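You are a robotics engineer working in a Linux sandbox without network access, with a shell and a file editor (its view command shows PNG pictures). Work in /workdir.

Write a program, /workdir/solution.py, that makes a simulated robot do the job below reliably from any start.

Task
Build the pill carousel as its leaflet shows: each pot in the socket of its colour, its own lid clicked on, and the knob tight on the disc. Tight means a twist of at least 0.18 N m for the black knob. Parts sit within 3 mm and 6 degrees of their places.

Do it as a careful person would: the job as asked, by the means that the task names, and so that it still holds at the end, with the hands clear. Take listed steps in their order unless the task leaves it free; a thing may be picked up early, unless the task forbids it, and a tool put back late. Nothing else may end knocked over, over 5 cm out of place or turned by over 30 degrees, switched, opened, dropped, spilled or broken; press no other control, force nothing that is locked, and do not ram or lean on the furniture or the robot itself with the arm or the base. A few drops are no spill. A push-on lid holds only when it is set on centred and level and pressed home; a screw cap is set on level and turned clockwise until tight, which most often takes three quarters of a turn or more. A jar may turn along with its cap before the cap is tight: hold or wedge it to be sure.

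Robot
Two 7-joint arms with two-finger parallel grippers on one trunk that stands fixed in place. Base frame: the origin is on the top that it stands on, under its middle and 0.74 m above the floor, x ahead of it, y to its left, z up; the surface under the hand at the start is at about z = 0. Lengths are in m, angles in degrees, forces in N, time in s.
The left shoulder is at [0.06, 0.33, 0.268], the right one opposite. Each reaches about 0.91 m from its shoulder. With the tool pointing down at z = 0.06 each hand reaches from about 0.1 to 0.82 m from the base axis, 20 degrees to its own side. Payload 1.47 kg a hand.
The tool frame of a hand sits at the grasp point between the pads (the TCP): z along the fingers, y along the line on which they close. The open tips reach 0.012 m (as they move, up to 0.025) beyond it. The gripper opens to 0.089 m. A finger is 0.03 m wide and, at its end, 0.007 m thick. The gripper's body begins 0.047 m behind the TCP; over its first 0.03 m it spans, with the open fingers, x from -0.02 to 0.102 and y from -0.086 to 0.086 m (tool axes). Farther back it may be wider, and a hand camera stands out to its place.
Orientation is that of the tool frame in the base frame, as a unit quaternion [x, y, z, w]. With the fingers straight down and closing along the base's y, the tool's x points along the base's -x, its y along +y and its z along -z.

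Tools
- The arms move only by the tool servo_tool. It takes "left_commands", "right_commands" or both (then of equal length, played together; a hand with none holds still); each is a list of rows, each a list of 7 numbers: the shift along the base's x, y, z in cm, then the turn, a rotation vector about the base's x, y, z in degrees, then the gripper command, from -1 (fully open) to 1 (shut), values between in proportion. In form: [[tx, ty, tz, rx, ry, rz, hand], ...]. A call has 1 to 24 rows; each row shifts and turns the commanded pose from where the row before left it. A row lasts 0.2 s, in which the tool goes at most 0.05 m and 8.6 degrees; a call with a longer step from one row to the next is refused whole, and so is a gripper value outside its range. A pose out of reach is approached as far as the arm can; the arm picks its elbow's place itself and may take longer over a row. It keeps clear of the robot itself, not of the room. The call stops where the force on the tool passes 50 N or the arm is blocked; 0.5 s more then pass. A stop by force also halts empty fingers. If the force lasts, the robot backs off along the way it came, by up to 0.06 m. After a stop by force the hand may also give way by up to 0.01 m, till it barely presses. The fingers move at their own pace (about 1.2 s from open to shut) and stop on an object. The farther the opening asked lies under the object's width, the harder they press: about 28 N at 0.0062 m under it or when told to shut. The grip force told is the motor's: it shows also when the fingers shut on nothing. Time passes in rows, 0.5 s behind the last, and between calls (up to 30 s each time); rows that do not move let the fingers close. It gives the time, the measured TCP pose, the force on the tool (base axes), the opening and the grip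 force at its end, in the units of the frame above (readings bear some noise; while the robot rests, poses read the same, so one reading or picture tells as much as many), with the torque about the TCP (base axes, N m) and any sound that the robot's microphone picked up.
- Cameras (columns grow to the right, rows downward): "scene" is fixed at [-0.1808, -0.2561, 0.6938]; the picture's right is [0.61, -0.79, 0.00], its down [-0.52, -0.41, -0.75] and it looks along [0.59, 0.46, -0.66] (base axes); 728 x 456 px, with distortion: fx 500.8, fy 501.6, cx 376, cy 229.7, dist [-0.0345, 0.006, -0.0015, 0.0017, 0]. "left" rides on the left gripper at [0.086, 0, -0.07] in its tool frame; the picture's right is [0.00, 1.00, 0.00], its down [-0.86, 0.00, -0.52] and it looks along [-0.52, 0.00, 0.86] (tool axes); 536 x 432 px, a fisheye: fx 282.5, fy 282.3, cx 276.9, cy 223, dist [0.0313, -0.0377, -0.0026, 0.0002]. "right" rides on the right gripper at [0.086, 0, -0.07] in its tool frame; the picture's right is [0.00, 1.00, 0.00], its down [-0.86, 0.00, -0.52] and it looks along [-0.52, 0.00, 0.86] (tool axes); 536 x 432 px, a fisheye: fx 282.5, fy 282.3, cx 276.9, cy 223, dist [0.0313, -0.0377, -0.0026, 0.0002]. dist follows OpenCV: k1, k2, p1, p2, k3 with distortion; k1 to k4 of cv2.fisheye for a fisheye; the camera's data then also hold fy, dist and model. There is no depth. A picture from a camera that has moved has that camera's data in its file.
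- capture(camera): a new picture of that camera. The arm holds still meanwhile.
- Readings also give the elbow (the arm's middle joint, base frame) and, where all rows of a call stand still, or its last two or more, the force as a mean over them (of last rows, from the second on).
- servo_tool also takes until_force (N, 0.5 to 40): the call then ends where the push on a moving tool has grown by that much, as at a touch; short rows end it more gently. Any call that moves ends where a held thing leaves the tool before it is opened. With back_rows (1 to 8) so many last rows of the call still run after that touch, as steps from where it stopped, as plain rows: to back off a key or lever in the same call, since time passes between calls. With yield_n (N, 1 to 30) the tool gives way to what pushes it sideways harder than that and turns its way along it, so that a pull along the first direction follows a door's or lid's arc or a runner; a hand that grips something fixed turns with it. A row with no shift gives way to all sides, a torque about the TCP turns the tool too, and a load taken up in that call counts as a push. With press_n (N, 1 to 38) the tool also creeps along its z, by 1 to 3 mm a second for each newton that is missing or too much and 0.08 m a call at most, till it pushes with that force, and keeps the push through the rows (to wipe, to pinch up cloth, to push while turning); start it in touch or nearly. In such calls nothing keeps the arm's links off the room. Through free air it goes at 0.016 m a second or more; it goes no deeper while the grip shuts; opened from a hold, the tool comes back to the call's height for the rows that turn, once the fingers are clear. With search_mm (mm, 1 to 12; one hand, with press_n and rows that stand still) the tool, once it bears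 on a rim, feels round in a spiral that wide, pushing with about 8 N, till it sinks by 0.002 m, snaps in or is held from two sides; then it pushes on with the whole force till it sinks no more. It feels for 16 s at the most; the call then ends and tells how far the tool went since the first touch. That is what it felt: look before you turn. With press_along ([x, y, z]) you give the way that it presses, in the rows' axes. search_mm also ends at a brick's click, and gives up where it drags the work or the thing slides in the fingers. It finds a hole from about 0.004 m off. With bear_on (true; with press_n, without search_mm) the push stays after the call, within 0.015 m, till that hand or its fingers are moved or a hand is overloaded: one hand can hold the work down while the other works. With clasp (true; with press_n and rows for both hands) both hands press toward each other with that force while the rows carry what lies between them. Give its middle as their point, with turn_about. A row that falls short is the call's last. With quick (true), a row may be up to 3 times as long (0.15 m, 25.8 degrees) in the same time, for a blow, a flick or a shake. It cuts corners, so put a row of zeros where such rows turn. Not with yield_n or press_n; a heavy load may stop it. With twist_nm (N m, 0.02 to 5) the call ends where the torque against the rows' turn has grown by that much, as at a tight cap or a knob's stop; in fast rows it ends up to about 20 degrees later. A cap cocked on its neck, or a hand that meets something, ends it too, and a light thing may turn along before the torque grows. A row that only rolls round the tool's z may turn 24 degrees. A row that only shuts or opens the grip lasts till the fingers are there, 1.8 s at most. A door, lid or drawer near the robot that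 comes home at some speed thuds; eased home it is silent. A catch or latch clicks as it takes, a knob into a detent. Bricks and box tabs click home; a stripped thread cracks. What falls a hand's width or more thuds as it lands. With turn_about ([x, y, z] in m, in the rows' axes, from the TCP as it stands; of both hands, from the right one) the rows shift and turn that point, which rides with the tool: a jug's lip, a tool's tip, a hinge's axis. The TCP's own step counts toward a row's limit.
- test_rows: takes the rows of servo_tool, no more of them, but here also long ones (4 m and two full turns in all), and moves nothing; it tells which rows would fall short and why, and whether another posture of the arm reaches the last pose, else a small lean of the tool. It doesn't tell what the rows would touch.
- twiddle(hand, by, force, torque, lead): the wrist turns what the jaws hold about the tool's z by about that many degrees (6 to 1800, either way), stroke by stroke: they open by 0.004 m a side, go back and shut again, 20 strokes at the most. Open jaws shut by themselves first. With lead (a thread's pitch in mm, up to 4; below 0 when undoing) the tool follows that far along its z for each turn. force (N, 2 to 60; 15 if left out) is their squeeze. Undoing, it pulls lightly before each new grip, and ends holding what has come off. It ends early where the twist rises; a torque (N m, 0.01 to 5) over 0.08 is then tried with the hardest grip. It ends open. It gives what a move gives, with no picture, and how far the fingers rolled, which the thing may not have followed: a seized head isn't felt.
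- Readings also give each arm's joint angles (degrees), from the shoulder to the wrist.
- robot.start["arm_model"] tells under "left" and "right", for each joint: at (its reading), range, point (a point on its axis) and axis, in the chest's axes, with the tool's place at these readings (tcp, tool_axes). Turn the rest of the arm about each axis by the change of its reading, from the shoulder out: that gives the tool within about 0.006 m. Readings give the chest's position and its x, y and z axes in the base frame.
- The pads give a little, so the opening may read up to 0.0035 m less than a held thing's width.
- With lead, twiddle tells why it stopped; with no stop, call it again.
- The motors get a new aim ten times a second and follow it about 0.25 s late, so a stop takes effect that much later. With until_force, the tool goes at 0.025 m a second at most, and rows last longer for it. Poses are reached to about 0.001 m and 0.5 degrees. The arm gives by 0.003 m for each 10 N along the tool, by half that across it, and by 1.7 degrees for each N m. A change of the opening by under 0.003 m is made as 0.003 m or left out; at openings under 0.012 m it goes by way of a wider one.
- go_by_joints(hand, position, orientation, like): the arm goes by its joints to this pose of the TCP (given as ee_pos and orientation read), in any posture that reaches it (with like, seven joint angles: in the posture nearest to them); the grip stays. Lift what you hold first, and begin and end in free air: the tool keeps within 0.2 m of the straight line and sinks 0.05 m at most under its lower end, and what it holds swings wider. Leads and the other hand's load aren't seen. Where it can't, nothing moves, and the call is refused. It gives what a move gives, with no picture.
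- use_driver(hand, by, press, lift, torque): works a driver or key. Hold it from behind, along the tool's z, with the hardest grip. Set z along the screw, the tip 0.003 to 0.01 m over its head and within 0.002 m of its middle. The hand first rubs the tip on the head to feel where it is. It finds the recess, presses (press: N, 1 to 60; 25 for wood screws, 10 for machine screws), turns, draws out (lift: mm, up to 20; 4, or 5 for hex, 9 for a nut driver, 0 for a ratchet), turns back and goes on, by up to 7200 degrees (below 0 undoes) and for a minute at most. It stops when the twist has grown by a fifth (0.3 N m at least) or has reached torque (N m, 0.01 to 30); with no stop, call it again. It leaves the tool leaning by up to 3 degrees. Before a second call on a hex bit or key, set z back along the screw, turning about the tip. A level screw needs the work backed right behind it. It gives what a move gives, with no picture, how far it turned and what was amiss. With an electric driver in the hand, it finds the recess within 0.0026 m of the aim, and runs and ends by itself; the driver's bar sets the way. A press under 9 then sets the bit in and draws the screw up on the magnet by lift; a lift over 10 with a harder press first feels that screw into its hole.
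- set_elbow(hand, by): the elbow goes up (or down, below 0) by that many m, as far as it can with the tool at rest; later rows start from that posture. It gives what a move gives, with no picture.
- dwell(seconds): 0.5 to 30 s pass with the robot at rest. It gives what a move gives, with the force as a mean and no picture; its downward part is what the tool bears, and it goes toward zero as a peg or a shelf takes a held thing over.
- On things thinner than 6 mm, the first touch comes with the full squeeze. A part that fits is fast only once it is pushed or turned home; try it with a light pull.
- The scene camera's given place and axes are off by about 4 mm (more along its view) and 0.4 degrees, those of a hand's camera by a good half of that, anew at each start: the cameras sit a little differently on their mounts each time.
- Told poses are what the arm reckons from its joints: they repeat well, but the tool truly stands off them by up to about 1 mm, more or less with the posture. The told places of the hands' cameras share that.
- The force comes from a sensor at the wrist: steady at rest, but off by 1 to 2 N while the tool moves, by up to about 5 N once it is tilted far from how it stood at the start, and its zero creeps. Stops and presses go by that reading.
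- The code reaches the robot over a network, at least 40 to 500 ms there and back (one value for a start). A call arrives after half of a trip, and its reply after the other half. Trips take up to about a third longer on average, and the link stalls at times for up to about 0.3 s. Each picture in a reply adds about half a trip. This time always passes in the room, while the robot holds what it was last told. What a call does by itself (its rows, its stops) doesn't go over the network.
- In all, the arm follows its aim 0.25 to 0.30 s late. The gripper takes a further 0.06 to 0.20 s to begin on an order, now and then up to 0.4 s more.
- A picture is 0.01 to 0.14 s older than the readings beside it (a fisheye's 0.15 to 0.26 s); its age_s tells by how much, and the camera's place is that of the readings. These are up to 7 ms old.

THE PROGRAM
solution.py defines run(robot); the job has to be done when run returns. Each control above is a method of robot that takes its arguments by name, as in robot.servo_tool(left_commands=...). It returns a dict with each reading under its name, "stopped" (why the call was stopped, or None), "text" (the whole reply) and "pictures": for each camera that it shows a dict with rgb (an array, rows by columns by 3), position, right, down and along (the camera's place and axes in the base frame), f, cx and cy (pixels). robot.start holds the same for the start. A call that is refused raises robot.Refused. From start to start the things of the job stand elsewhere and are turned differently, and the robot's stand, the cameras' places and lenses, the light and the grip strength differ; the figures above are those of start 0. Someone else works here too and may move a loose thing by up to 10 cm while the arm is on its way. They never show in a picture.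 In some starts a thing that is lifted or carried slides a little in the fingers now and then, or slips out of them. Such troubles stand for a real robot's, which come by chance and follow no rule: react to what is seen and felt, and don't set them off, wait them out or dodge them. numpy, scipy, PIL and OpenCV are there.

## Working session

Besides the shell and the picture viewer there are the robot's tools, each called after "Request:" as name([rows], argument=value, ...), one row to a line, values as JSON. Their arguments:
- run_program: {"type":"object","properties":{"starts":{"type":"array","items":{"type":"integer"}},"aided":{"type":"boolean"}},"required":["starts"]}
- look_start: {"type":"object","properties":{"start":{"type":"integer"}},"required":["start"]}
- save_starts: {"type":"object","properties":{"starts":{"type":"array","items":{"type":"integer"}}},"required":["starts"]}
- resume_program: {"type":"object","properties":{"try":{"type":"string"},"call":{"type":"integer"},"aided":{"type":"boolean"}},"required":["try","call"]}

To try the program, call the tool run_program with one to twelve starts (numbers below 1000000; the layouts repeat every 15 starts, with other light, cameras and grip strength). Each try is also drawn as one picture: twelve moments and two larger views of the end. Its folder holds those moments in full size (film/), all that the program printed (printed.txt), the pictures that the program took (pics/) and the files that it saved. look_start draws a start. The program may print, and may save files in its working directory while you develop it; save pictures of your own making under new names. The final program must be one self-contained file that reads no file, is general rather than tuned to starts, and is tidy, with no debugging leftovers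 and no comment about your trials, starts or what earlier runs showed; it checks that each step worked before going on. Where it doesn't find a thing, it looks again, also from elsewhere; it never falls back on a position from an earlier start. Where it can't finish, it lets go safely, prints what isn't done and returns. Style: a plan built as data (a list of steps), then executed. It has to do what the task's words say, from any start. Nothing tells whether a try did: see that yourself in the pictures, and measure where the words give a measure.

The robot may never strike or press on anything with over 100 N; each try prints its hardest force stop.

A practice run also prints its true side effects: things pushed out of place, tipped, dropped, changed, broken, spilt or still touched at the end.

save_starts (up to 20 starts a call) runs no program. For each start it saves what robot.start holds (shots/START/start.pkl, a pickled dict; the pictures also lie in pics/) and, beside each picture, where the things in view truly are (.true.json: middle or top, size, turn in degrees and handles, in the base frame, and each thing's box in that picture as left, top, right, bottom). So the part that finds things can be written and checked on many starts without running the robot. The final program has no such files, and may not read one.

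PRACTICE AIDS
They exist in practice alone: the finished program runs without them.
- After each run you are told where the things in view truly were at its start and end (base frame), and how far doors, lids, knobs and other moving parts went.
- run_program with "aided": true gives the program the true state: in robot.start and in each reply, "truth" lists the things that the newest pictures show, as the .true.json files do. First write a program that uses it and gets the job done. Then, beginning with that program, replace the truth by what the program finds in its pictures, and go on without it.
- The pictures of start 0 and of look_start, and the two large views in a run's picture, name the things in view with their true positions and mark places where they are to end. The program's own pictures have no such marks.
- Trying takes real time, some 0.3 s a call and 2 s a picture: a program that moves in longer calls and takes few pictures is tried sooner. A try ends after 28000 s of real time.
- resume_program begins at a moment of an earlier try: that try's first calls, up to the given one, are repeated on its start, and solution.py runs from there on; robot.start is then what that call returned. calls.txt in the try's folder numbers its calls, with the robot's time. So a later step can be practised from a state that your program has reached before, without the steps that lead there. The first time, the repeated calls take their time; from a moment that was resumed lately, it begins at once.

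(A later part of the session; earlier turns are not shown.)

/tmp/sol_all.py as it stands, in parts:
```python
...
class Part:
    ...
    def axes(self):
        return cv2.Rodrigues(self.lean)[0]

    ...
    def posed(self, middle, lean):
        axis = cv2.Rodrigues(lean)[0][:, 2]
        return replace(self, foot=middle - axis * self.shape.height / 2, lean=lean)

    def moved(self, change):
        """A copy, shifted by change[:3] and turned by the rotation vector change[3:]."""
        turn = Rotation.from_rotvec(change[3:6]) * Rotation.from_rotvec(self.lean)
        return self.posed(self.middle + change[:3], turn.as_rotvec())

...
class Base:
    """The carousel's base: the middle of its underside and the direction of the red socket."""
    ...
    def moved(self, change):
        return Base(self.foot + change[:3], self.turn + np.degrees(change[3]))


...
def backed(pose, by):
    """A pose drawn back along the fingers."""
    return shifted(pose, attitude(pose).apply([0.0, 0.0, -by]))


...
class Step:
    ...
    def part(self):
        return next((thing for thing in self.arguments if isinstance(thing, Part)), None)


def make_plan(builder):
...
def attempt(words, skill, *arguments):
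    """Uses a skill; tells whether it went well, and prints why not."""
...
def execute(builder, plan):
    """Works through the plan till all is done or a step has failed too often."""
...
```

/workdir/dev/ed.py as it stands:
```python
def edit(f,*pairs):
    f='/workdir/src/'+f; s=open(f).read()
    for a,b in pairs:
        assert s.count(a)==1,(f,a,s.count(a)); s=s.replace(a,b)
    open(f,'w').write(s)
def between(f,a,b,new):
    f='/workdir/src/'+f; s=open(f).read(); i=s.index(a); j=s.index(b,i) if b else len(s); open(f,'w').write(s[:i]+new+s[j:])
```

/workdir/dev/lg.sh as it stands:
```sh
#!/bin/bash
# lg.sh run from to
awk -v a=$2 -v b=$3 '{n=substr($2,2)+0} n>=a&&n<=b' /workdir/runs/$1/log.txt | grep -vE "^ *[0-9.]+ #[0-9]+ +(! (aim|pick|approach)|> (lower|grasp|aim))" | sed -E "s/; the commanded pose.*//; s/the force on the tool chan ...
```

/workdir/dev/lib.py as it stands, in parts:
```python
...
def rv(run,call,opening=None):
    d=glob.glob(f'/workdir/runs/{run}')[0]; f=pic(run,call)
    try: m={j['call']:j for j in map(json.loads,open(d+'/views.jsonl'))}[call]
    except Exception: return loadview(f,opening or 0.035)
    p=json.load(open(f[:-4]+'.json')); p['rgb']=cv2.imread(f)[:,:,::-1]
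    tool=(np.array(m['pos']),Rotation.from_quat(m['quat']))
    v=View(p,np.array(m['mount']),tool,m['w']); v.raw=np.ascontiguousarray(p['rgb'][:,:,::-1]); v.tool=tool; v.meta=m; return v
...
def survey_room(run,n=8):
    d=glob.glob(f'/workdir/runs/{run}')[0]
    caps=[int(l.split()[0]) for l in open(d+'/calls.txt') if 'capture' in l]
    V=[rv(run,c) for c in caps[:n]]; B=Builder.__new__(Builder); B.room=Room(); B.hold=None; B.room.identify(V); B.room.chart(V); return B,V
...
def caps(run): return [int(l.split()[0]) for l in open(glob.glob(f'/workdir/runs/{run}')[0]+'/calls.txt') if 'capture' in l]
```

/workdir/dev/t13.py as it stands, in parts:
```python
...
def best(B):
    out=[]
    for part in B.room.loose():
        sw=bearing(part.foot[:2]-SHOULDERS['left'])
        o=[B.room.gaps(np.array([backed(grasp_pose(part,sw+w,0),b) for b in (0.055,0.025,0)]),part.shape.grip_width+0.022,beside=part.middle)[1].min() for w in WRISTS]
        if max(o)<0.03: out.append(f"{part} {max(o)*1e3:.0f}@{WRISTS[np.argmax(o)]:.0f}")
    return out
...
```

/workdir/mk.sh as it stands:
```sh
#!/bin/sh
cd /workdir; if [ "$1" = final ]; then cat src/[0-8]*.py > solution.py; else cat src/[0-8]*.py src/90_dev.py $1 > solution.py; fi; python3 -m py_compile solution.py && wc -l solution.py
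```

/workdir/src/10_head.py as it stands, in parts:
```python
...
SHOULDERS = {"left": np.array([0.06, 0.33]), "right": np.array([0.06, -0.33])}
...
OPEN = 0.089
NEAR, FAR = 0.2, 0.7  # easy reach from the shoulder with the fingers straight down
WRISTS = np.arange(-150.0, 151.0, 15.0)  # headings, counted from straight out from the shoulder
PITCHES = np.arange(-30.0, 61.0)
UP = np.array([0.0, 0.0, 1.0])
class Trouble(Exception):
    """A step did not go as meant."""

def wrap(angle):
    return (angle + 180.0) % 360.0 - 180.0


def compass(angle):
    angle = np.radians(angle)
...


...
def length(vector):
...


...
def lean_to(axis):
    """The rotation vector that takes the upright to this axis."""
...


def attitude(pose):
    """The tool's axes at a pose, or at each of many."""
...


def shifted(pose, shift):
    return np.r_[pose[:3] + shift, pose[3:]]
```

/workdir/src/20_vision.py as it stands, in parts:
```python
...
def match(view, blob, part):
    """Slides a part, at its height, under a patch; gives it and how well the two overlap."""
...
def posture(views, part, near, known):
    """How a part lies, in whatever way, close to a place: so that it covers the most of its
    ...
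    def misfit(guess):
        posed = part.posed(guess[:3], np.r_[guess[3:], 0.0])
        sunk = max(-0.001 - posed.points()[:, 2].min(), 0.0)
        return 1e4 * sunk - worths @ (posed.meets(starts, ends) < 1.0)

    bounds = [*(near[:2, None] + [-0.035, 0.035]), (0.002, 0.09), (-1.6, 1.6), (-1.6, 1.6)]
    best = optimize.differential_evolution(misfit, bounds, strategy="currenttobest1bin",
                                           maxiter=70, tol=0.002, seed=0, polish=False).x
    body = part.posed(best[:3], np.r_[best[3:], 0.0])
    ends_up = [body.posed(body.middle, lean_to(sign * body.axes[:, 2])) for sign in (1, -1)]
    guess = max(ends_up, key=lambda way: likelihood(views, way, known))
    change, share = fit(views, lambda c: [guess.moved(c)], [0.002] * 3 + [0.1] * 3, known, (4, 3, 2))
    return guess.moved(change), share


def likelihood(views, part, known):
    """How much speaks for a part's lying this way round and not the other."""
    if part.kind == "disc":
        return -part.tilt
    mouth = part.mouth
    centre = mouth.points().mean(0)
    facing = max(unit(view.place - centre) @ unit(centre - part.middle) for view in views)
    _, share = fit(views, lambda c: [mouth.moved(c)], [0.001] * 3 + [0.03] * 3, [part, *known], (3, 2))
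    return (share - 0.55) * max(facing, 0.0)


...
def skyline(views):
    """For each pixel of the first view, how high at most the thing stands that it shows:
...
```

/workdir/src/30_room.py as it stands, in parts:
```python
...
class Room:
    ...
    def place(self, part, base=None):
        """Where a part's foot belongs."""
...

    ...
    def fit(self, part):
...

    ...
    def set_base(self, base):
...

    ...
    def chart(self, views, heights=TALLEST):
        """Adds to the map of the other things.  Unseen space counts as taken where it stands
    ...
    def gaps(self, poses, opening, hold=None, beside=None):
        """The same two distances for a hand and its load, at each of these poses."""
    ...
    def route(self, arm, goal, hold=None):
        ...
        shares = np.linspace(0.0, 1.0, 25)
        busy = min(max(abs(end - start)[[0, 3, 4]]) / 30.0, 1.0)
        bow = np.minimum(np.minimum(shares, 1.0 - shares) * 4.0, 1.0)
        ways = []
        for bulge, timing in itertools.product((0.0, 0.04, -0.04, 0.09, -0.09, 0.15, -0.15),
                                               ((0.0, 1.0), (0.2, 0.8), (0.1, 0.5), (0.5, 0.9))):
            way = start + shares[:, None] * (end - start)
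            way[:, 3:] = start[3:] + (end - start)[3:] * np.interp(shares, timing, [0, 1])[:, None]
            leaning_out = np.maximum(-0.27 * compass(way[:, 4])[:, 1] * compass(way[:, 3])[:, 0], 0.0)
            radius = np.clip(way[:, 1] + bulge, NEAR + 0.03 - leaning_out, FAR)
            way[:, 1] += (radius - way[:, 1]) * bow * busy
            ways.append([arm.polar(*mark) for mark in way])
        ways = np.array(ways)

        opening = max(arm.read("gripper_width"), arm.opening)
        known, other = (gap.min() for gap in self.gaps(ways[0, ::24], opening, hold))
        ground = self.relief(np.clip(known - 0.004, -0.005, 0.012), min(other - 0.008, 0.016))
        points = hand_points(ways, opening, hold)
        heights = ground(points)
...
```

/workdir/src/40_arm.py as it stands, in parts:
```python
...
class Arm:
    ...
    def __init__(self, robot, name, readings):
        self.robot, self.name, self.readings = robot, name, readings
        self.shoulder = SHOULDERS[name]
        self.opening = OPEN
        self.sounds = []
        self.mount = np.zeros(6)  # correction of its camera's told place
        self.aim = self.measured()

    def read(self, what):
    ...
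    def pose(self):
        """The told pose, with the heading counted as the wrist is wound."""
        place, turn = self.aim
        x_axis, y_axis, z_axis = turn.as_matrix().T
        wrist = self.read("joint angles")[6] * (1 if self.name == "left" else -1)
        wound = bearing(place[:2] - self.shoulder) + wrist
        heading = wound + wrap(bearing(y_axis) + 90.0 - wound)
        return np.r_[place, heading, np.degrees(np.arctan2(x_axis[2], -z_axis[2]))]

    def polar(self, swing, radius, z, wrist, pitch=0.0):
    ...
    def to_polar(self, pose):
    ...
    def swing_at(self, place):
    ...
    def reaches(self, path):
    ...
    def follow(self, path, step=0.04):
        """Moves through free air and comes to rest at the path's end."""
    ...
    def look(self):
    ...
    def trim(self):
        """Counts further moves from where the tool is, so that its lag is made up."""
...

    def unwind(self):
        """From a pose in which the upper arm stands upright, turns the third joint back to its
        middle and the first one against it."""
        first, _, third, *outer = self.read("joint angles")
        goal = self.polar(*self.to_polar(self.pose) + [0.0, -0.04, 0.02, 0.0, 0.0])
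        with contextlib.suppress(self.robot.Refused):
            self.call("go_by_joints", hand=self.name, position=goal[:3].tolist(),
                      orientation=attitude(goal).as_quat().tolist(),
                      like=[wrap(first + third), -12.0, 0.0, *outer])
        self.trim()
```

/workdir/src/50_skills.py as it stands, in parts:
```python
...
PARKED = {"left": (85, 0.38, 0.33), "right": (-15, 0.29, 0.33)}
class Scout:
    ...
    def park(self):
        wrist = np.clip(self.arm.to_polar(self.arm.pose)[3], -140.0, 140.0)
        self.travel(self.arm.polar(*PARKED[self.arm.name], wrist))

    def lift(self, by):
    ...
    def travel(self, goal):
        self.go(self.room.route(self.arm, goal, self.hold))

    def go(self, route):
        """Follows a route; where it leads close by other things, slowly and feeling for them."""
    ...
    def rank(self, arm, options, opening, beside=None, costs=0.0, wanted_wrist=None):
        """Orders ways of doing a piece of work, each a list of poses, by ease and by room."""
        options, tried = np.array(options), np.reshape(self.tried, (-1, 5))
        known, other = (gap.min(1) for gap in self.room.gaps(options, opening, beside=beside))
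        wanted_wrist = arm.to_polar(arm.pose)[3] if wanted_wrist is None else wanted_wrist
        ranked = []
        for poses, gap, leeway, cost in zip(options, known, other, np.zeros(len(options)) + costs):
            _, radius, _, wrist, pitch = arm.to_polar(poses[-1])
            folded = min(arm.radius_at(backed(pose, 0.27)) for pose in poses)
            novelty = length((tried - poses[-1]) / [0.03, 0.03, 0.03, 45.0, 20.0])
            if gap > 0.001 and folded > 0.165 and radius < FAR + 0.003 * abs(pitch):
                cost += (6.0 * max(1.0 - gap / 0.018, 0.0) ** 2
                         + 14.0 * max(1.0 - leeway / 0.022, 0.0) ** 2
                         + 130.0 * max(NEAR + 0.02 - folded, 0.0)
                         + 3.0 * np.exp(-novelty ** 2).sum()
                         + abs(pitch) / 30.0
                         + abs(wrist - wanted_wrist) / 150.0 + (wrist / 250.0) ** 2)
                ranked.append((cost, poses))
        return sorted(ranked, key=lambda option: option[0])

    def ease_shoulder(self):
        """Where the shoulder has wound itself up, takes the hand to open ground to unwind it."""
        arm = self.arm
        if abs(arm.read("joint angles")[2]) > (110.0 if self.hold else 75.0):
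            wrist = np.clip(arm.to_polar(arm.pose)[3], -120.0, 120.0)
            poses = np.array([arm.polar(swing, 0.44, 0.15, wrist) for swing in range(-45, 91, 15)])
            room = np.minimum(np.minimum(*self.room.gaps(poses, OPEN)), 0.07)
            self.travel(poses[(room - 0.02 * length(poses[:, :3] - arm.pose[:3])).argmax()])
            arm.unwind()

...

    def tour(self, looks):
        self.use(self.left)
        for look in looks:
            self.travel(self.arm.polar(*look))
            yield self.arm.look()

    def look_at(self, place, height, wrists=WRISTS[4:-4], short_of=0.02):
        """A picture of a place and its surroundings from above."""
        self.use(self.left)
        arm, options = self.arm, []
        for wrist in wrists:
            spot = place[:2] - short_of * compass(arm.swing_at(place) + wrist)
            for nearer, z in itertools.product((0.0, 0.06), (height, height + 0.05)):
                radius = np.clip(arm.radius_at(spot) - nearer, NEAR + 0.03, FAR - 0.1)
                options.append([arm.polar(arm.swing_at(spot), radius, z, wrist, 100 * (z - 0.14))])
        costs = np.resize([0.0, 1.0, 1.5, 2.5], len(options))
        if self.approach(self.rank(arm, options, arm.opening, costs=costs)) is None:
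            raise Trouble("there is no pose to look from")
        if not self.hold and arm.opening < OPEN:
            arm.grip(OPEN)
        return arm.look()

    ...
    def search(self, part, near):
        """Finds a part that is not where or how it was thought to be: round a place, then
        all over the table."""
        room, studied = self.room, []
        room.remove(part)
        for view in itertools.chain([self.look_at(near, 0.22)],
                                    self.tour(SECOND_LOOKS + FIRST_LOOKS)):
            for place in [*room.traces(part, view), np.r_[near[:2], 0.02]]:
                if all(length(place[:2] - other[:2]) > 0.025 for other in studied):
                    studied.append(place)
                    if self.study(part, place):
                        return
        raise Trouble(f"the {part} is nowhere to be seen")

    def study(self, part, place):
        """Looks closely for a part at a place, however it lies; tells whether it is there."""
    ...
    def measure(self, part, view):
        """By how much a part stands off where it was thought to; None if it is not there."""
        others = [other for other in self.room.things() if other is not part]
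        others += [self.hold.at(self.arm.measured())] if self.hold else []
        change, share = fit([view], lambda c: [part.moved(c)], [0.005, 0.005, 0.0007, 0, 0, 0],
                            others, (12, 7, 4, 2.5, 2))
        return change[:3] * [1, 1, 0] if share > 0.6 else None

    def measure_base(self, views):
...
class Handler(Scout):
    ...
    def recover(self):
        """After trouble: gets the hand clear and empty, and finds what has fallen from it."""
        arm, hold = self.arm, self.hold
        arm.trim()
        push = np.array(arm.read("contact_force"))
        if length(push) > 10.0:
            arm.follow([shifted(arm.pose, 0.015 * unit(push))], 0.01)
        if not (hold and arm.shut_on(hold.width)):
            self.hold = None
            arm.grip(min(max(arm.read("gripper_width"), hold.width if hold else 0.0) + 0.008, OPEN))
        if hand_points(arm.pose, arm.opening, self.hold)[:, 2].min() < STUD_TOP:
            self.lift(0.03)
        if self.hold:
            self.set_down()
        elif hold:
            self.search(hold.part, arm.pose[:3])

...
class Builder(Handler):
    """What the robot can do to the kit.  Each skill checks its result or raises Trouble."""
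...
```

View /workdir/v/a.png

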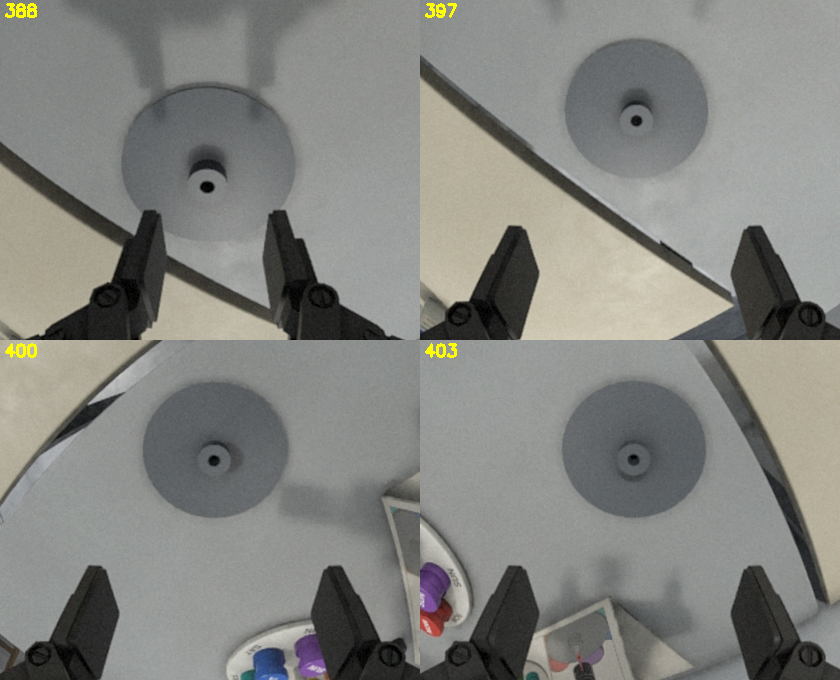

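```bash
cd /workdir/dev && cat > e1.py <<'E'
from ed import *
between('40_arm.py','    def unwind',None,'''    def unwind(self, pose):
        """Goes by its joints to a pose, into the posture that has the elbow on top."""
        swing, _, _, wrist, _ = self.to_polar(pose) * self.side
        with contextlib.suppress(self.robot.Refused):
            self.call("go_by_joints", hand=self.name, position=pose[:3].tolist(),
                      orientation=attitude(pose).as_quat().tolist(),
                      like=[-float(swing), -12.0, 0.0, 135.0, 0.0, 57.0, float(wrist)])
        self.trim()
''')
edit('40_arm.py',
("""        self.shoulder = SHOULDERS[name]
""","""        self.shoulder, self.side = SHOULDERS[name], np.sign(SHOULDERS[name][1])
"""),
("""* (1 if self.name == "left" else -1)""","* self.side"))
edit('10_head.py',
("""PITCHES = np""","""EASY_LEAN = 15.0  # fingers that point farther away from the shoulder make the elbow swing out
PITCHES = np"""),
("""def shifted(""",'''def outward_lean(wrist, pitch):
    """By about what angle the fingers point away from the shoulder."""
    return pitch * np.cos(np.radians(wrist))


def shifted('''))
edit('30_room.py',
("""            leaning_out = np.maximum(-0.27 * compass(way[:, 4])[:, 1] * compass(way[:, 3])[:, 0], 0.0)
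            radius = np.clip(way[:, 1] + bulge, NEAR + 0.03 - leaning_out, FAR)
""","""            excess = 1.0 - EASY_LEAN / np.maximum(outward_lean(*way[:, 3:].T), EASY_LEAN)
            way[:, 4] *= 1.0 - excess * bow * busy
            least = NEAR + 0.03 + 0.27 * np.sin(np.radians(outward_lean(*way[:, 3:].T)))
            radius = np.clip(way[:, 1] + bulge, least, FAR)
"""))
between('50_skills.py','    def ease_shoulder','    def tour','''    def ease_arm(self):
        """Takes the hand over open ground, and the arm there into its usual posture.  With the
        upper arm upright, as in these poses, that hardly moves the hand."""
        arm = self.arm
        wrist = np.clip(arm.to_polar(arm.pose)[3], -120.0, 120.0)
        poses = np.array([arm.polar(swing, 0.44, 0.15, wrist) for swing in range(-45, 91, 15)])
        costs = (0.02 * length(poses[:, :3] - arm.pose[:3])
                 - np.minimum(np.minimum(*self.room.gaps(poses, OPEN)), 0.07))
        pose = self.go_first([(costs[i], [poses[i]]) for i in costs.argsort()[:4]])
        if pose is None:
            arm.unwind(arm.polar(arm.swing_at(arm.pose), 0.3, 0.33, wrist))
        else:
            arm.unwind(arm.polar(arm.swing_at(pose), 0.4, 0.17, wrist))

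    def go_first(self, ranked):
        """Goes to the first pose of the best way that the arm can follow; gives its last."""
        for _, poses in ranked[:30]:
            route = self.room.route(self.arm, poses[0], self.hold)
            if self.arm.reaches([*route, *poses[1:]]):
                self.tried.append(poses[-1])
                self.go(route)
                return poses[-1]
        return None

    def approach(self, ranked):
        """The same; where the arm is wound up or finds no way, after easing its posture."""
        wound = abs(self.arm.read("joint angles")[2]) > (110.0 if self.hold else 75.0)
        pose = None if wound else self.go_first(ranked)
        if pose is None and ranked:
            self.ease_arm()
            pose = self.go_first(ranked)
        return pose

''')
edit('50_skills.py',
("""        self.travel(self.arm.polar(*PARKED[self.arm.name], wrist))
""","""        if not self.travel(self.arm.polar(*PARKED[self.arm.name], wrist)):
            raise Trouble(f"the {self.arm.name} arm does not get out of the way")
"""),
("""        self.go(self.room.route(self.arm, goal, self.hold))
""","""        return self.approach([(0.0, [goal])]) is not None
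"""),
("""            self.travel(self.arm.polar(*look))
            yield self.arm.look()
""","""            if self.travel(self.arm.polar(*look)):
                yield self.arm.look()
"""),
("""                         + abs(pitch) / 30.0
""","""                         + abs(pitch) / 30.0 + max(outward_lean(wrist, pitch) - EASY_LEAN, 0.0) / 6.0
"""),
("""        return change[:3] * [1, 1, 0] if share > 0.6 else None
""","""        enough = 0.6 if part.kind == "pot" else 0.45  # glare may hide the edge of a flat top
        return change[:3] * [1, 1, 0] if share > enough else None
"""),
("""                    if self.study(part, place):
                        return
""","""                    with contextlib.suppress(NoView):
                        if self.study(part, place):
                            return
"""),
("""raise Trouble("there is no pose to look from")""","""raise NoView("there is no pose to look from")"""),
("""            self.lift(0.03)
        if self.hold:
""","""            ways_out = (backed(arm.pose, 0.03), shifted(arm.pose, 0.03 * UP), arm.pose)
            arm.follow([next((way for way in ways_out if arm.reaches([way])), arm.pose)], 0.02)
        if self.hold:
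"""))
edit('10_head.py',("""def wrap(""",'''class NoView(Trouble):
    """The camera cannot be brought to look at a place."""


def wrap('''))
between('20_vision.py','    body = part.posed(best[:3]','def likelihood','''    fits = []
    for body in (part.posed(best[:3], np.r_[best[3:], 0.0]), part.posed(near, np.zeros(3))):
        body = body.moved(fit(views, lambda c: [body.moved(c)], [0.004] * 3 + [0] * 3, known, (7, 4))[0])
        ends_up = [body.posed(body.middle, lean_to(sign * body.axes[:, 2])) for sign in (1, -1)]
        body = max(ends_up, key=lambda way: likelihood(views, way, known))
        change, share = fit(views, lambda c: [body.moved(c)], [0.002] * 3 + [0.1] * 3, known, (4, 3, 2))
        fits.append((body.moved(change), share))
    return max(fits, key=lambda pair: pair[1])


''')
E
python e1.py
cat > mkresume.py <<'E'
"""mkresume.py RUN CALL [extra python file]: dev build that rebuilds the builder's state from an aided run."""
from lib import *
import base64,zlib,os,re
run,call=sys.argv[1],int(sys.argv[2]); d=f'/workdir/runs/{run}'
B,V=survey_room(run); room=B.room; cs=caps(run); gauged=[]
log=[l for l in open(d+'/log.txt') if re.match(r' *[\d.]+ #\d+',l) and int(l.split()[1][1:])<=call]
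for l in log:
    if '< gauge' in l and 'True' in l:
        v=[rv(run,c) for c in [c for c in cs if c<=int(l.split()[1][1:])][-3:]]; room.chart(v[:1],skyline(v))
m=[j for j in map(json.loads,open(d+'/views.jsonl')) if j['call']<=call][-1]
b=[re.findall(r'-?[\d.]+',l.split('True')[1]) for l in log if '< measure_base' in l and 'True' in l][-1]
fitted=[]; cur=None
for l in log:
    if '> seat' in l:
        cur=l.split('> seat ')[1].split('@')[0]
    if '< aim' in l and cur not in fitted: fitted.append(cur)
feet={}
for p in room.parts.values():
    t=m['truth'].get({"pot": f"{p.colour} pill pot", "lid": f"{p.colour} pot lid", "disc": "grey locking disc"}.get(p.kind))
    feet[str(p)]=[*t[0][:2],0.] if t else None if p.foot is None else p.foot.tolist()
print(fitted)
src=f'''
import base64, zlib
def _restore(robot):
    b = Builder(robot); room = b.room; b.arm = b.left; b.left.mount = np.array({m['mount']})
    b.left.opening = b.left.read("gripper_width") - 0.008 * b.left.gripping
    room.free = np.frombuffer(zlib.decompress(base64.b64decode({base64.b64encode(zlib.compress(room.free.tobytes()))!r})), bool).reshape({room.free.shape})
    room.table = np.float32({room.table.tolist()})
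    room.set_base(Base(np.array([{b[0]}, {b[1]}, 0.0]), {b[2]}))
    for p in room.parts.values():
        f = {feet}[str(p)]; p.foot = None if f is None else np.array(f)
        if str(p) in {fitted}: room.fit(p)
    room.chart([])
    plan = make_plan(b); stage = min(s.stage for s in plan if s.part and s.part not in room.fitted or s.stage == 9)
    for s in plan: s.done = s.stage < stage or (s.part in room.fitted and s.stage < 9)
    return b, plan
def _run(robot):
    b, plan = _restore(robot)
    _script(b, plan)
def _script(b, plan):
    execute(b, plan); b.park(); print([s.words for s in plan if not s.done])
'''+(open(sys.argv[3]).read() if len(sys.argv)>3 else '')
open('/tmp/x_resume.py','w').write(src); os.system('cd /workdir && ./mk.sh /tmp/x_resume.py')
E
cat > x1.py <<'E'
def _script(b, plan):
    print(any(attempt("recover", b.recover) for _ in range(4)))
    execute(b, [s for s in plan if "yellow lid" in s.words or "purple lid" in s.words]); b.park()
E
cd .. && ./mk.sh && cd dev && timeout 500 python mock.py 10 0.01 1 | tail -12; python mkresume.py 020_start25 253 x1.py
```

```text
1895 solution.py
   mock: slip yellow pot [0.473 0.199 0.018] 180
#65 Could not put the yellow pot in its socket: the held thing left the tool
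   mock: slip blue pot [0.432 0.492 0.018] 90
#159 Could not put the blue pot in its socket: the held thing left the tool
   mock: slip yellow lid [0.27  0.345 0.006] 180
#345 Could not click the yellow lid on: the held thing left the tool
   mock: slip grey disc [0.289 0.604 0.002] 0
#520 Could not put the disc on the post: the held thing left the tool
The carousel is built.
sim 600 s, real 37 s, cpu 39, calls 599
[('black knob', array([-0.   ,  0.   , -0.008]))]
1918 solution.py
['red pot', 'yellow pot', 'green pot', 'blue pot', 'teal pot', 'orange pot', 'purple pot', 'red lid', 'orange lid']
```

Request:
resume_program(try="runs/020_start25", call=255, aided=true)

```text
start 25: the program ran to its end; ended at 489 s after 70 calls; force stops 0; side effects: none; picture: runs/021_start25/film.png
truly, at the start (base frame, m): carousel base middle [0.347, 0.236, 0.041], turned -96.0 degrees; red pill pot middle [0.48, 0.402, 0.018], turned -169.0 degrees; orange pill pot middle [0.197, 0.284, 0.018], turned 56.0 degrees; yellow pill pot middle [0.178, 0.088, 0.018], turned 148.0 degrees; green pill pot middle [0.352, 0.455, 0.018], turned -164.0 degrees; teal pill pot middle [0.149, 0.166, 0.018], turned -104.0 degrees; blue pill pot middle [0.43, 0.523, 0.018], turned -28.0 degrees; purple pill pot middle [0.158, 0.366, 0.018], turned -163.0 degrees; grey locking disc middle [0.263, 0.63, 0.009], turned -27.0 degrees; red pot lid middle [0.35, -0.074, 0.006], turned -33.0 degrees; orange pot lid middle [0.243, 0.006, 0.006], turned 27.0 degrees; yellow pot lid middle [0.422, -0.067, 0.006], turned 92.0 degrees; green pot lid middle [0.441, 0.018, 0.006], turned 90.0 degrees; teal pot lid middle [0.354, 0.043, 0.006], turned -97.0 degrees; blue pot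 lid middle [0.292, 0.075, 0.006], turned 111.0 degrees; black knob middle [0.492, 0.277, 0.011], turned 70.0 degrees
truly, at the end (base frame, m): carousel base middle [0.348, 0.236, 0.041], turned -96.0 degrees; red pill pot middle [0.413, 0.229, 0.03], turned 120.0 degrees; orange pill pot middle [0.383, 0.18, 0.03], turned 4.0 degrees; yellow pill pot middle [0.326, 0.173, 0.03], turned -179.0 degrees; green pill pot middle [0.286, 0.214, 0.03], turned 145.0 degrees; teal pill pot middle [0.291, 0.271, 0.03], turned -103.0 degrees; blue pill pot middle [0.34, 0.301, 0.03], turned -33.0 degrees; purple pill pot middle [0.394, 0.283, 0.03], turned 167.0 degrees; grey locking disc middle [0.263, 0.63, 0.009], turned -27.0 degrees; red pot lid middle [0.413, 0.229, 0.045], turned -10.0 degrees; orange pot lid middle [0.383, 0.18, 0.045], turned 62.0 degrees; yellow pot lid middle [0.326, 0.173, 0.045], turned -101.0 degrees; green pot lid middle [0.441, 0.018, 0.006], turned 90.0 degrees; teal pot lid middle [0.354, 0.043, 0.006], turned -97.0 degrees; blue pot lid middle [0.292, 0.075, 0.006], turned 111.0 degrees; purple pot lid middle [0.394, 0.283, 0.045], turned 95.0 degrees
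True
sim 489 s, real 82 s, cpu 6, calls 70
```

```bash
cd /workdir; dev/lg.sh 021_start25 0 70 200 | grep -E "test|approach|go_by|^ *[0-9.]+ #[0-9] " | cut -c1-200 | head -40
```

```text
 0.0 #0 > recover 
 378.1 #1 . servo 1 [0.3645,0.1515,0.1005] F [-0.4,-0.1,-1.3] Tz 0.01 w 0.0796 0.0 ez 0.5471 
 378.1 #2 . test left hand would fall short: row 1,2,3 (row 1: the arm would meet the robot's body; short by 0.014 m and 0.0 degrees; another posture of the arm reaches the last pose)
 379.8 #4 . servo 4 [0.3645,0.1517,0.1296] F [-0.5,0.0,-1.3] Tz 0.01 w 0.0796 0.1 ez 0.5619 
 379.8 #4 > fit_lid yellow lid@[ 0.422 -0.067 0. ]
 379.8 #4 > seat yellow lid@[ 0.422 -0.067 0. ]
 379.8 #4 > pick yellow lid@[ 0.422 -0.067 0. ],15.0000
 379.8 #4 > gauge [ 0.422 -0.067 0.0058]
 385.3 #6 . servo 23 [0.0595,0.7701,0.1491] F [0.2,-0.3,0.0] Tz -0.01 w 0.0796 0.0 ez 0.4367 
 389.1 #7 . go_by 0 {'hand': 'left','position': [0.060000000000000026,0.73,0.17],'orientation': [0.5815661237574826,0.8134991356465576,4.981245562893476e-17,3.561065459760673e-17],'like': [-90.0,-12.0
 394.8 #9 . servo 24 [0.3546,-0.0239,0.27] F [-0.1,-0.7,-0.1] Tz 0.02 w 0.0796 0.0 ez 0.5311 
 395.7 #10 < approach [ 0.3546 -0.0239 0.27 -35.2175 13. ] [(0,0.5)] [-50.218 0.46 0.27 15. 13. ] J[-22 -31 63 125 31 60 -8]
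 407.4 #18 < approach [ 0.422 -0.067 0.0262 -182.6402 0. ] [(0,6.1)] [ -47.64 0.537 0.026 -135. 0. ] J[ 2 35 52 110 -35 52 -112]
 422.1 #26 < approach [ 0.3263 0.1737 0.0665 -15.4111 0. ] [(0,1.9)] [-30.411 0.309 0.066 15. 0. ] J[ 9 -26 26 164 17 40 3]
 430.6 #33 < approach [ 0.3258 0.1736 0.0665 -15.4749 0. ] [(0,0.1)] [-30.475 0.308 0.066 15. 0. ] J[ 6 -19 27 160 13 38 6]
 440.1 #39 < approach [ 0.1017 0.1038 0.27 -109.5427 13. ] [(0,6.0)] [-79.543 0.23 0.27 -30. 13. ] J[ 55 -65 10 157 20 79 -51]
 455.1 #48 < approach [ 0.0499 0.1058 0.029 56.5167 0. ] [(0,8.4)] [-92.59 0.224 0.029 149.106 0. ] J[ 63 -45 40 174 37 49 124]
 466.6 #55 < approach [ 0.3881 0.2873 0.0693 141.9718 0. ] [(0,1.4)] [ -7.422 0.331 0.069 149.394 0. ] J[ 4 -9 6 151 1 38 151]
 475.4 #62 < approach [ 0.395 0.2823 0.0665 126.8886 0. ] [(0,0.5)] [ -8.111 0.338 0.066 135. 0. ] J[ 4 -11 4 154 1 37 135]
 488.6 #70 < approach [ 0.0931 0.7086 0.33 220. 0. ] [(0,0.0)] [ 85. 0.38 0.33 135. 0. ] J[-46 -24 -32 119 -12 81 146]
```

```bash
cd /workdir/dev && cat > e1.py <<'E'
from ed import *
edit('40_arm.py',("""        swing, _, _, wrist, _ = self.to_polar(pose) * self.side
""","""        swing, _, _, wrist, _ = (self.to_polar(pose) * self.side).tolist()
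"""),("like=[-float(swing), -12.0, 0.0, 135.0, 0.0, 57.0, float(wrist)])","like=[-0.6 * swing, -12.0, -0.4 * swing, 135.0, 0.0, 57.0, wrist])"))
E
python e1.py; echo '_FAULT.update(p=0.35, late=0.65, fails=10, calls=1400, left=9)' > x_fault.py; cd ..; ./mk.sh dev/x_fault.py
cat > dev/ev.sh <<'E'
#!/bin/bash
# ev.sh run [from to]: slips, studies and failures in brief
awk -v a=${2:-0} -v b=${3:-9999} '{n=substr($2,2)+0} n>=a&&n<=b' /workdir/runs/$1/log.txt | grep -E "< study|< grasp = False|#[0-9]+  ! |< measure .*None|> set_down" | sed -E "s/^ *[0-9.]+ //; s/ +/ /g; s/@None,\[[^]]*\]//; s/, ''\)/)/; s/, /,/g; s/Trouble\(.(stopped in row [0-9]+ .left hand.: )?//; s/the held thing left the tool.*/SLIP/; s/,View//; s/< //; s/> set_down /SD/; s/ middle//" | cut -c1-130 | paste -sd'|' | fold -w 4000
E
chmod +x dev/ev.sh
```

```text
1896 solution.py
```

Request:
run_program(starts=[31,33,38,43], aided=true)

```text
start 31: the program ran to its end; ended at 1391 s after 1077 calls; force stops 0; side effects: none; picture: runs/022_start31/film.png
truly, at the start (base frame, m): carousel base middle [0.375, 0.24, 0.041], turned -91.0 degrees; red pill pot middle [0.184, 0.372, 0.018], turned 18.0 degrees; orange pill pot middle [0.485, 0.58, 0.018], turned 12.0 degrees; yellow pill pot middle [0.196, 0.255, 0.018], turned 161.0 degrees; green pill pot middle [0.393, 0.488, 0.018], turned -176.0 degrees; teal pill pot middle [0.296, 0.47, 0.018], turned 151.0 degrees; blue pill pot middle [0.314, 0.622, 0.018], turned 170.0 degrees; purple pill pot middle [0.329, 0.403, 0.018], turned -44.0 degrees; grey locking disc middle [0.181, 0.575, 0.009], turned 60.0 degrees; red pot lid middle [0.21, 0.168, 0.006], turned -138.0 degrees; orange pot lid middle [0.366, 0.039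, 0.006], turned 80.0 degrees; yellow pot lid middle [0.436, 0.089, 0.006], turned -4.0 degrees; green pot lid middle [0.369, -0.058, 0.006], turned -145.0 degrees; teal pot lid middle [0.453, -0.032, 0.006], turned -157.0 degrees; blue pot lid middle [0.072, 0.097, 0.006], turned -137.0 degrees; purple pot lid middle [0.218, 0.075, 0.006], turned -25.0 degrees
truly, at the end (base frame, m): carousel base middle [0.375, 0.24, 0.041], turned -91.0 degrees; red pill pot middle [0.196, 0.703, 0.016], turned -92.0 degrees; orange pill pot middle [0.416, 0.188, 0.03], turned -40.0 degrees; yellow pill pot middle [0.36, 0.176, 0.03], turned 63.0 degrees; green pill pot middle [0.316, 0.212, 0.03], turned 134.0 degrees; teal pill pot middle [0.316, 0.269, 0.03], turned 107.0 degrees; blue pill pot middle [0.361, 0.304, 0.03], turned 131.0 degrees; purple pill pot middle [0.416, 0.292, 0.03], turned -61.0 degrees; grey locking disc middle [0.181, 0.575, 0.009], turned 60.0 degrees; red pot lid middle [0.21, 0.168, 0.006], turned -138.0 degrees; orange pot lid middle [0.366, 0.039, 0.006], turned 80.0 degrees; yellow pot lid middle [0.436, 0.089, 0.006], turned -4.0 degrees; green pot lid middle [0.369, -0.058, 0.006], turned -145.0 degrees; teal pot lid middle [0.453, -0.032, 0.006], turned -157.0 degrees; blue pot lid middle [0.072, 0.097, 0.006], turned -137.0 degrees; purple pot lid middle [0.218, 0.075, 0.006], turned -25.0 degrees
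#148 Could not put the yellow pot in its socket: FAKE the held thing left the tool
#175 Could not put the yellow pot in its socket: FAKE the held thing left the tool
#215 Could not put the red pot in its socket: FAKE the held thing left the tool
#279 Could not put the red pot in its socket: FAKE the held thing left the tool
#398 Could not recover: the red pot is nowhere to be seen
#525 Could not put the red pot in its socket: the red pot is nowhere to be seen
#637 Could not put the red pot in its socket: the red pot is nowhere to be seen
#737 Could not put the red pot in its socket: the red pot is nowhere to be seen
#849 Could not put the red pot in its socket: the red pot is nowhere to be seen
#961 Could not put the red pot in its socket: the red pot is nowhere to be seen
#1074 Could not put the red pot in its socket: the red pot is nowhere to be seen
Not done: put the red pot in its socket; see that the pots are in place; click the red lid on; click the orange lid on; click the yellow lid on; click the green lid on; click the teal lid on; click the blue lid on; click the purple lid on; see that the lids are in place; turn the base as it stood; put the disc on the post; see that the disc is in place; set the knob on the stud; screw the knob tight
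sim 1391 s, real 948 s, cpu 114, calls 1077

start 33: the program ran to its end; ended at 1179 s after 788 calls; force stops 0; side effects: none; picture: runs/022_start33/film.png
truly, at the start (base frame, m): carousel base middle [0.407, 0.186, 0.041], turned -104.0 degrees; red pill pot middle [0.49, 0.512, 0.018], turned -74.0 degrees; orange pill pot middle [0.543, 0.412, 0.018], turned -19.0 degrees; yellow pill pot middle [0.525, 0.326, 0.018], turned 142.0 degrees; green pill pot middle [0.58, 0.508, 0.018], turned -44.0 degrees; teal pill pot middle [0.244, 0.409, 0.018], turned 114.0 degrees; blue pill pot middle [0.395, 0.414, 0.018], turned 46.0 degrees; purple pill pot middle [0.249, 0.275, 0.018], turned -170.0 degrees; grey locking disc middle [0.294, 0.571, 0.009], turned -62.0 degrees; red pot lid middle [0.146, 0.033, 0.006], turned 173.0 degrees; orange pot lid middle [0.423, -0.131, 0.006], turned -71.0 degrees; yellow pot lid middle [0.314, -0.051, 0.006], turned 163.0 degrees; green pot lid middle [0.417, -0.019, 0.006], turned 125.0 degrees; teal pot lid middle [0.33, 0.027, 0.006], turned 45.0 degrees; blue pot lid middle [0.171, 0.246, 0.006], turned 61.0 degrees; purple pot lid middle [0.21, 0.003, 0.006], turned 41.0 degrees
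truly, at the end (base frame, m): carousel base middle [0.406, 0.186, 0.041], turned -104.0 degrees; red pill pot middle [0.471, 0.17, 0.03], turned -118.0 degrees; orange pill pot middle [0.433, 0.126, 0.03], turned -87.0 degrees; yellow pill pot middle [0.376, 0.128, 0.03], turned -94.0 degrees; green pill pot middle [0.342, 0.174, 0.03], turned -133.0 degrees; teal pill pot middle [0.356, 0.229, 0.03], turned 58.0 degrees; blue pill pot middle [0.408, 0.253, 0.03], turned -13.0 degrees; purple pill pot middle [0.459, 0.227, 0.03], turned -168.0 degrees; grey locking disc middle [0.294, 0.571, 0.009], turned -62.0 degrees; red pot lid middle [0.471, 0.17, 0.045], turned -104.0 degrees; orange pot lid middle [0.433, 0.126, 0.045], turned -48.0 degrees; yellow pot lid middle [0.376, 0.128, 0.045], turned 151.0 degrees; green pot lid middle [0.342, 0.174, 0.045], turned 172.0 degrees; teal pot lid middle [0.356, 0.229, 0.045], turned 74.0 degrees; blue pot lid middle [0.408, 0.253, 0.045], turned -119.0 degrees; purple pot lid middle [0.437, 0.207, 0.034], turned -42.0 degrees
#109 Could not put the yellow pot in its socket: FAKE the held thing left the tool
#158 Could not put the green pot in its socket: FAKE the held thing left the tool
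#256 Could not put the blue pot in its socket: FAKE the held thing left the tool
#327 Could not put the teal pot in its socket: FAKE the held thing left the tool
#455 Could not click the yellow lid on: FAKE the held thing left the tool
#544 Could not click the purple lid on: FAKE the held thing left the tool
#571 Could not click the purple lid on: FAKE the held thing left the tool
#614 Could not click the blue lid on: FAKE the held thing left the tool
#764 Could not click the purple lid on: FAKE the held thing left the tool
#781 Could not click the purple lid on: no hand gets at the purple lid
#782 Could not click the purple lid on: no hand gets at the purple lid
#783 Could not click the purple lid on: no hand gets at the purple lid
#784 Could not click the purple lid on: no hand gets at the purple lid
#785 Could not click the purple lid on: no hand gets at the purple lid
Not done: click the purple lid on; see that the lids are in place; turn the base as it stood; put the disc on the post; see that the disc is in place; set the knob on the stud; screw the knob tight
sim 1179 s, real 841 s, cpu 59, calls 788

start 38: the program ran to its end; ended at 2451 s after 1400 calls; force stops 0; side effects: none; picture: runs/022_start38/film.png
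truly, at the start (base frame, m): carousel base middle [0.384, 0.184, 0.041], turned -100.0 degrees; red pill pot middle [0.17, 0.401, 0.018], turned -92.0 degrees; orange pill pot middle [0.397, 0.355, 0.018], turned 154.0 degrees; yellow pill pot middle [0.228, 0.385, 0.018], turned 166.0 degrees; green pill pot middle [0.506, 0.39, 0.018], turned 59.0 degrees; teal pill pot middle [0.55, 0.513, 0.018], turned -8.0 degrees; blue pill pot middle [0.203, 0.261, 0.018], turned -17.0 degrees; purple pill pot middle [0.456, 0.56, 0.018], turned -174.0 degrees; grey locking disc middle [0.273, 0.563, 0.009], turned 30.0 degrees; red pot lid middle [0.428, -0.002, 0.006], turned 8.0 degrees; orange pot lid middle [0.202, 0.123, 0.006], turned 82.0 degrees; yellow pot lid middle [0.337, -0.029, 0.006], turned -168.0 degrees; green pot lid middle [0.342, -0.106, 0.006], turned 86.0 degrees; teal pot lid middle [0.184, -0.11, 0.006], turned -91.0 degrees; blue pot lid middle [0.491, -0.066, 0.006], turned 175.0 degrees; purple pot lid middle [0.168, 0.026, 0.006], turned 122.0 degrees
truly, at the end (base frame, m): carousel base middle [0.384, 0.184, 0.041], turned -100.0 degrees; green pill pot middle [0.321, 0.166, 0.03], turned 32.0 degrees; teal pill pot middle [0.33, 0.222, 0.03], turned -81.0 degrees; blue pill pot middle [0.38, 0.25, 0.03], turned -12.0 degrees; purple pill pot middle [0.434, 0.228, 0.03], turned 52.0 degrees; grey locking disc middle [0.383, 0.185, 0.061], turned -41.0 degrees; red pot lid middle [0.449, 0.173, 0.045], turned -55.0 degrees; orange pot lid middle [0.416, 0.126, 0.045], turned 107.0 degrees; yellow pot lid middle [0.359, 0.123, 0.045], turned -150.0 degrees; green pot lid middle [0.321, 0.166, 0.045], turned 125.0 degrees; teal pot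 lid middle [0.33, 0.222, 0.045], turned -38.0 degrees; blue pot lid middle [0.38, 0.25, 0.045], turned -22.0 degrees; purple pot lid middle [0.434, 0.228, 0.045], turned -152.0 degrees; black knob middle [0.348, 0.407, 0.011], turned 91.0 degrees; nebuliser compressor middle [0.346, -0.276, 0.046], turned -100.0 degrees; nebuliser top middle [0.212, -0.258, 0.023], turned -100.0 degrees
#52 Could not put the orange pot in its socket: FAKE the held thing left the tool
#205 Could not put the blue pot in its socket: FAKE the held thing left the tool
#273 Could not put the red pot in its socket: FAKE the held thing left the tool
#300 Could not put the red pot in its socket: FAKE the held thing left the tool
#343 Could not click the red lid on: FAKE the held thing left the tool
#602 Could not put the disc on the post: FAKE the held thing left the tool
#987 Could not recover: the grey disc is nowhere to be seen
#1208 Could not put the disc on the post: out of reach
call limit
sim 2450 s, real 1567 s, cpu 134, calls 1401

start 43: the program ran to its end; ended at 280 s after 194 calls; force stops 0; side effects: none; picture: runs/022_start43/film.png
truly, at the start (base frame, m): carousel base middle [0.328, 0.258, 0.041], turned -96.0 degrees; red pill pot middle [0.191, 0.377, 0.018], turned 132.0 degrees; orange pill pot middle [0.432, 0.102, 0.018], turned 91.0 degrees; yellow pill pot middle [0.42, 0.451, 0.018], turned -10.0 degrees; green pill pot middle [0.083, 0.467, 0.018], turned 146.0 degrees; teal pill pot middle [0.39, 0.587, 0.018], turned 109.0 degrees; blue pill pot middle [0.338, 0.428, 0.018], turned 87.0 degrees; purple pill pot middle [0.474, 0.533, 0.018], turned 149.0 degrees; grey locking disc middle [0.266, 0.613, 0.009], turned 128.0 degrees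; red pot lid middle [0.458, 0.023, 0.006], turned -65.0 degrees; orange pot lid middle [0.132, 0.094, 0.006], turned 144.0 degrees; yellow pot lid middle [0.336, 0.019, 0.006], turned -107.0 degrees; green pot lid middle [0.235, 0.111, 0.006], turned -111.0 degrees; teal pot lid middle [0.167, -0.007, 0.006], turned -83.0 degrees; blue pot lid middle [0.282, -0.046, 0.006], turned 102.0 degrees; purple pot lid middle [0.343, 0.094, 0.006], turned -144.0 degrees
truly, at the end (base frame, m): carousel base middle [0.328, 0.258, 0.041], turned -96.0 degrees; red pill pot middle [0.394, 0.252, 0.03], turned 98.0 degrees; orange pill pot middle [0.363, 0.203, 0.03], turned 114.0 degrees; yellow pill pot middle [0.307, 0.196, 0.03], turned -57.0 degrees; green pill pot middle [0.306, 0.242, 0.03], turned -152.0 degrees; teal pill pot middle [0.272, 0.293, 0.03], turned 62.0 degrees; blue pill pot middle [0.32, 0.324, 0.03], turned 66.0 degrees; purple pill pot middle [0.374, 0.306, 0.03], turned 148.0 degrees; grey locking disc middle [0.266, 0.613, 0.009], turned 128.0 degrees; red pot lid middle [0.458, 0.023, 0.006], turned -65.0 degrees; orange pot lid middle [0.132, 0.094, 0.006], turned 144.0 degrees; yellow pot lid middle [0.336, 0.019, 0.006], turned -107.0 degrees; green pot lid middle [0.235, 0.111, 0.006], turned -111.0 degrees; blue pot lid middle [0.282, -0.046, 0.006], turned 102.0 degrees; purple pot lid middle [0.343, 0.094, 0.006], turned -144.0 degrees; black knob middle [0.272, 0.422, 0.011], turned -98.0 degrees
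#170 Could not put the green pot in its socket: FAKE the held thing left the tool
#185 Could not put the green pot in its socket: no hand gets at the green pot
#186 Could not put the green pot in its socket: no hand gets at the green pot
#187 Could not put the green pot in its socket: no hand gets at the green pot
#188 Could not put the green pot in its socket: no hand gets at the green pot
#189 Could not put the green pot in its socket: no hand gets at the green pot
#190 Could not put the green pot in its socket: no hand gets at the green pot
#191 Could not put the green pot in its socket: no hand gets at the green pot
Not done: put the green pot in its socket; see that the pots are in place; click the red lid on; click the orange lid on; click the yellow lid on; click the green lid on; click the teal lid on; click the blue lid on; click the purple lid on; see that the lids are in place; turn the base as it stood; put the disc on the post; see that the disc is in place; set the knob on the stud; screw the knob tight
sim 280 s, real 201 s, cpu 20, calls 194
```

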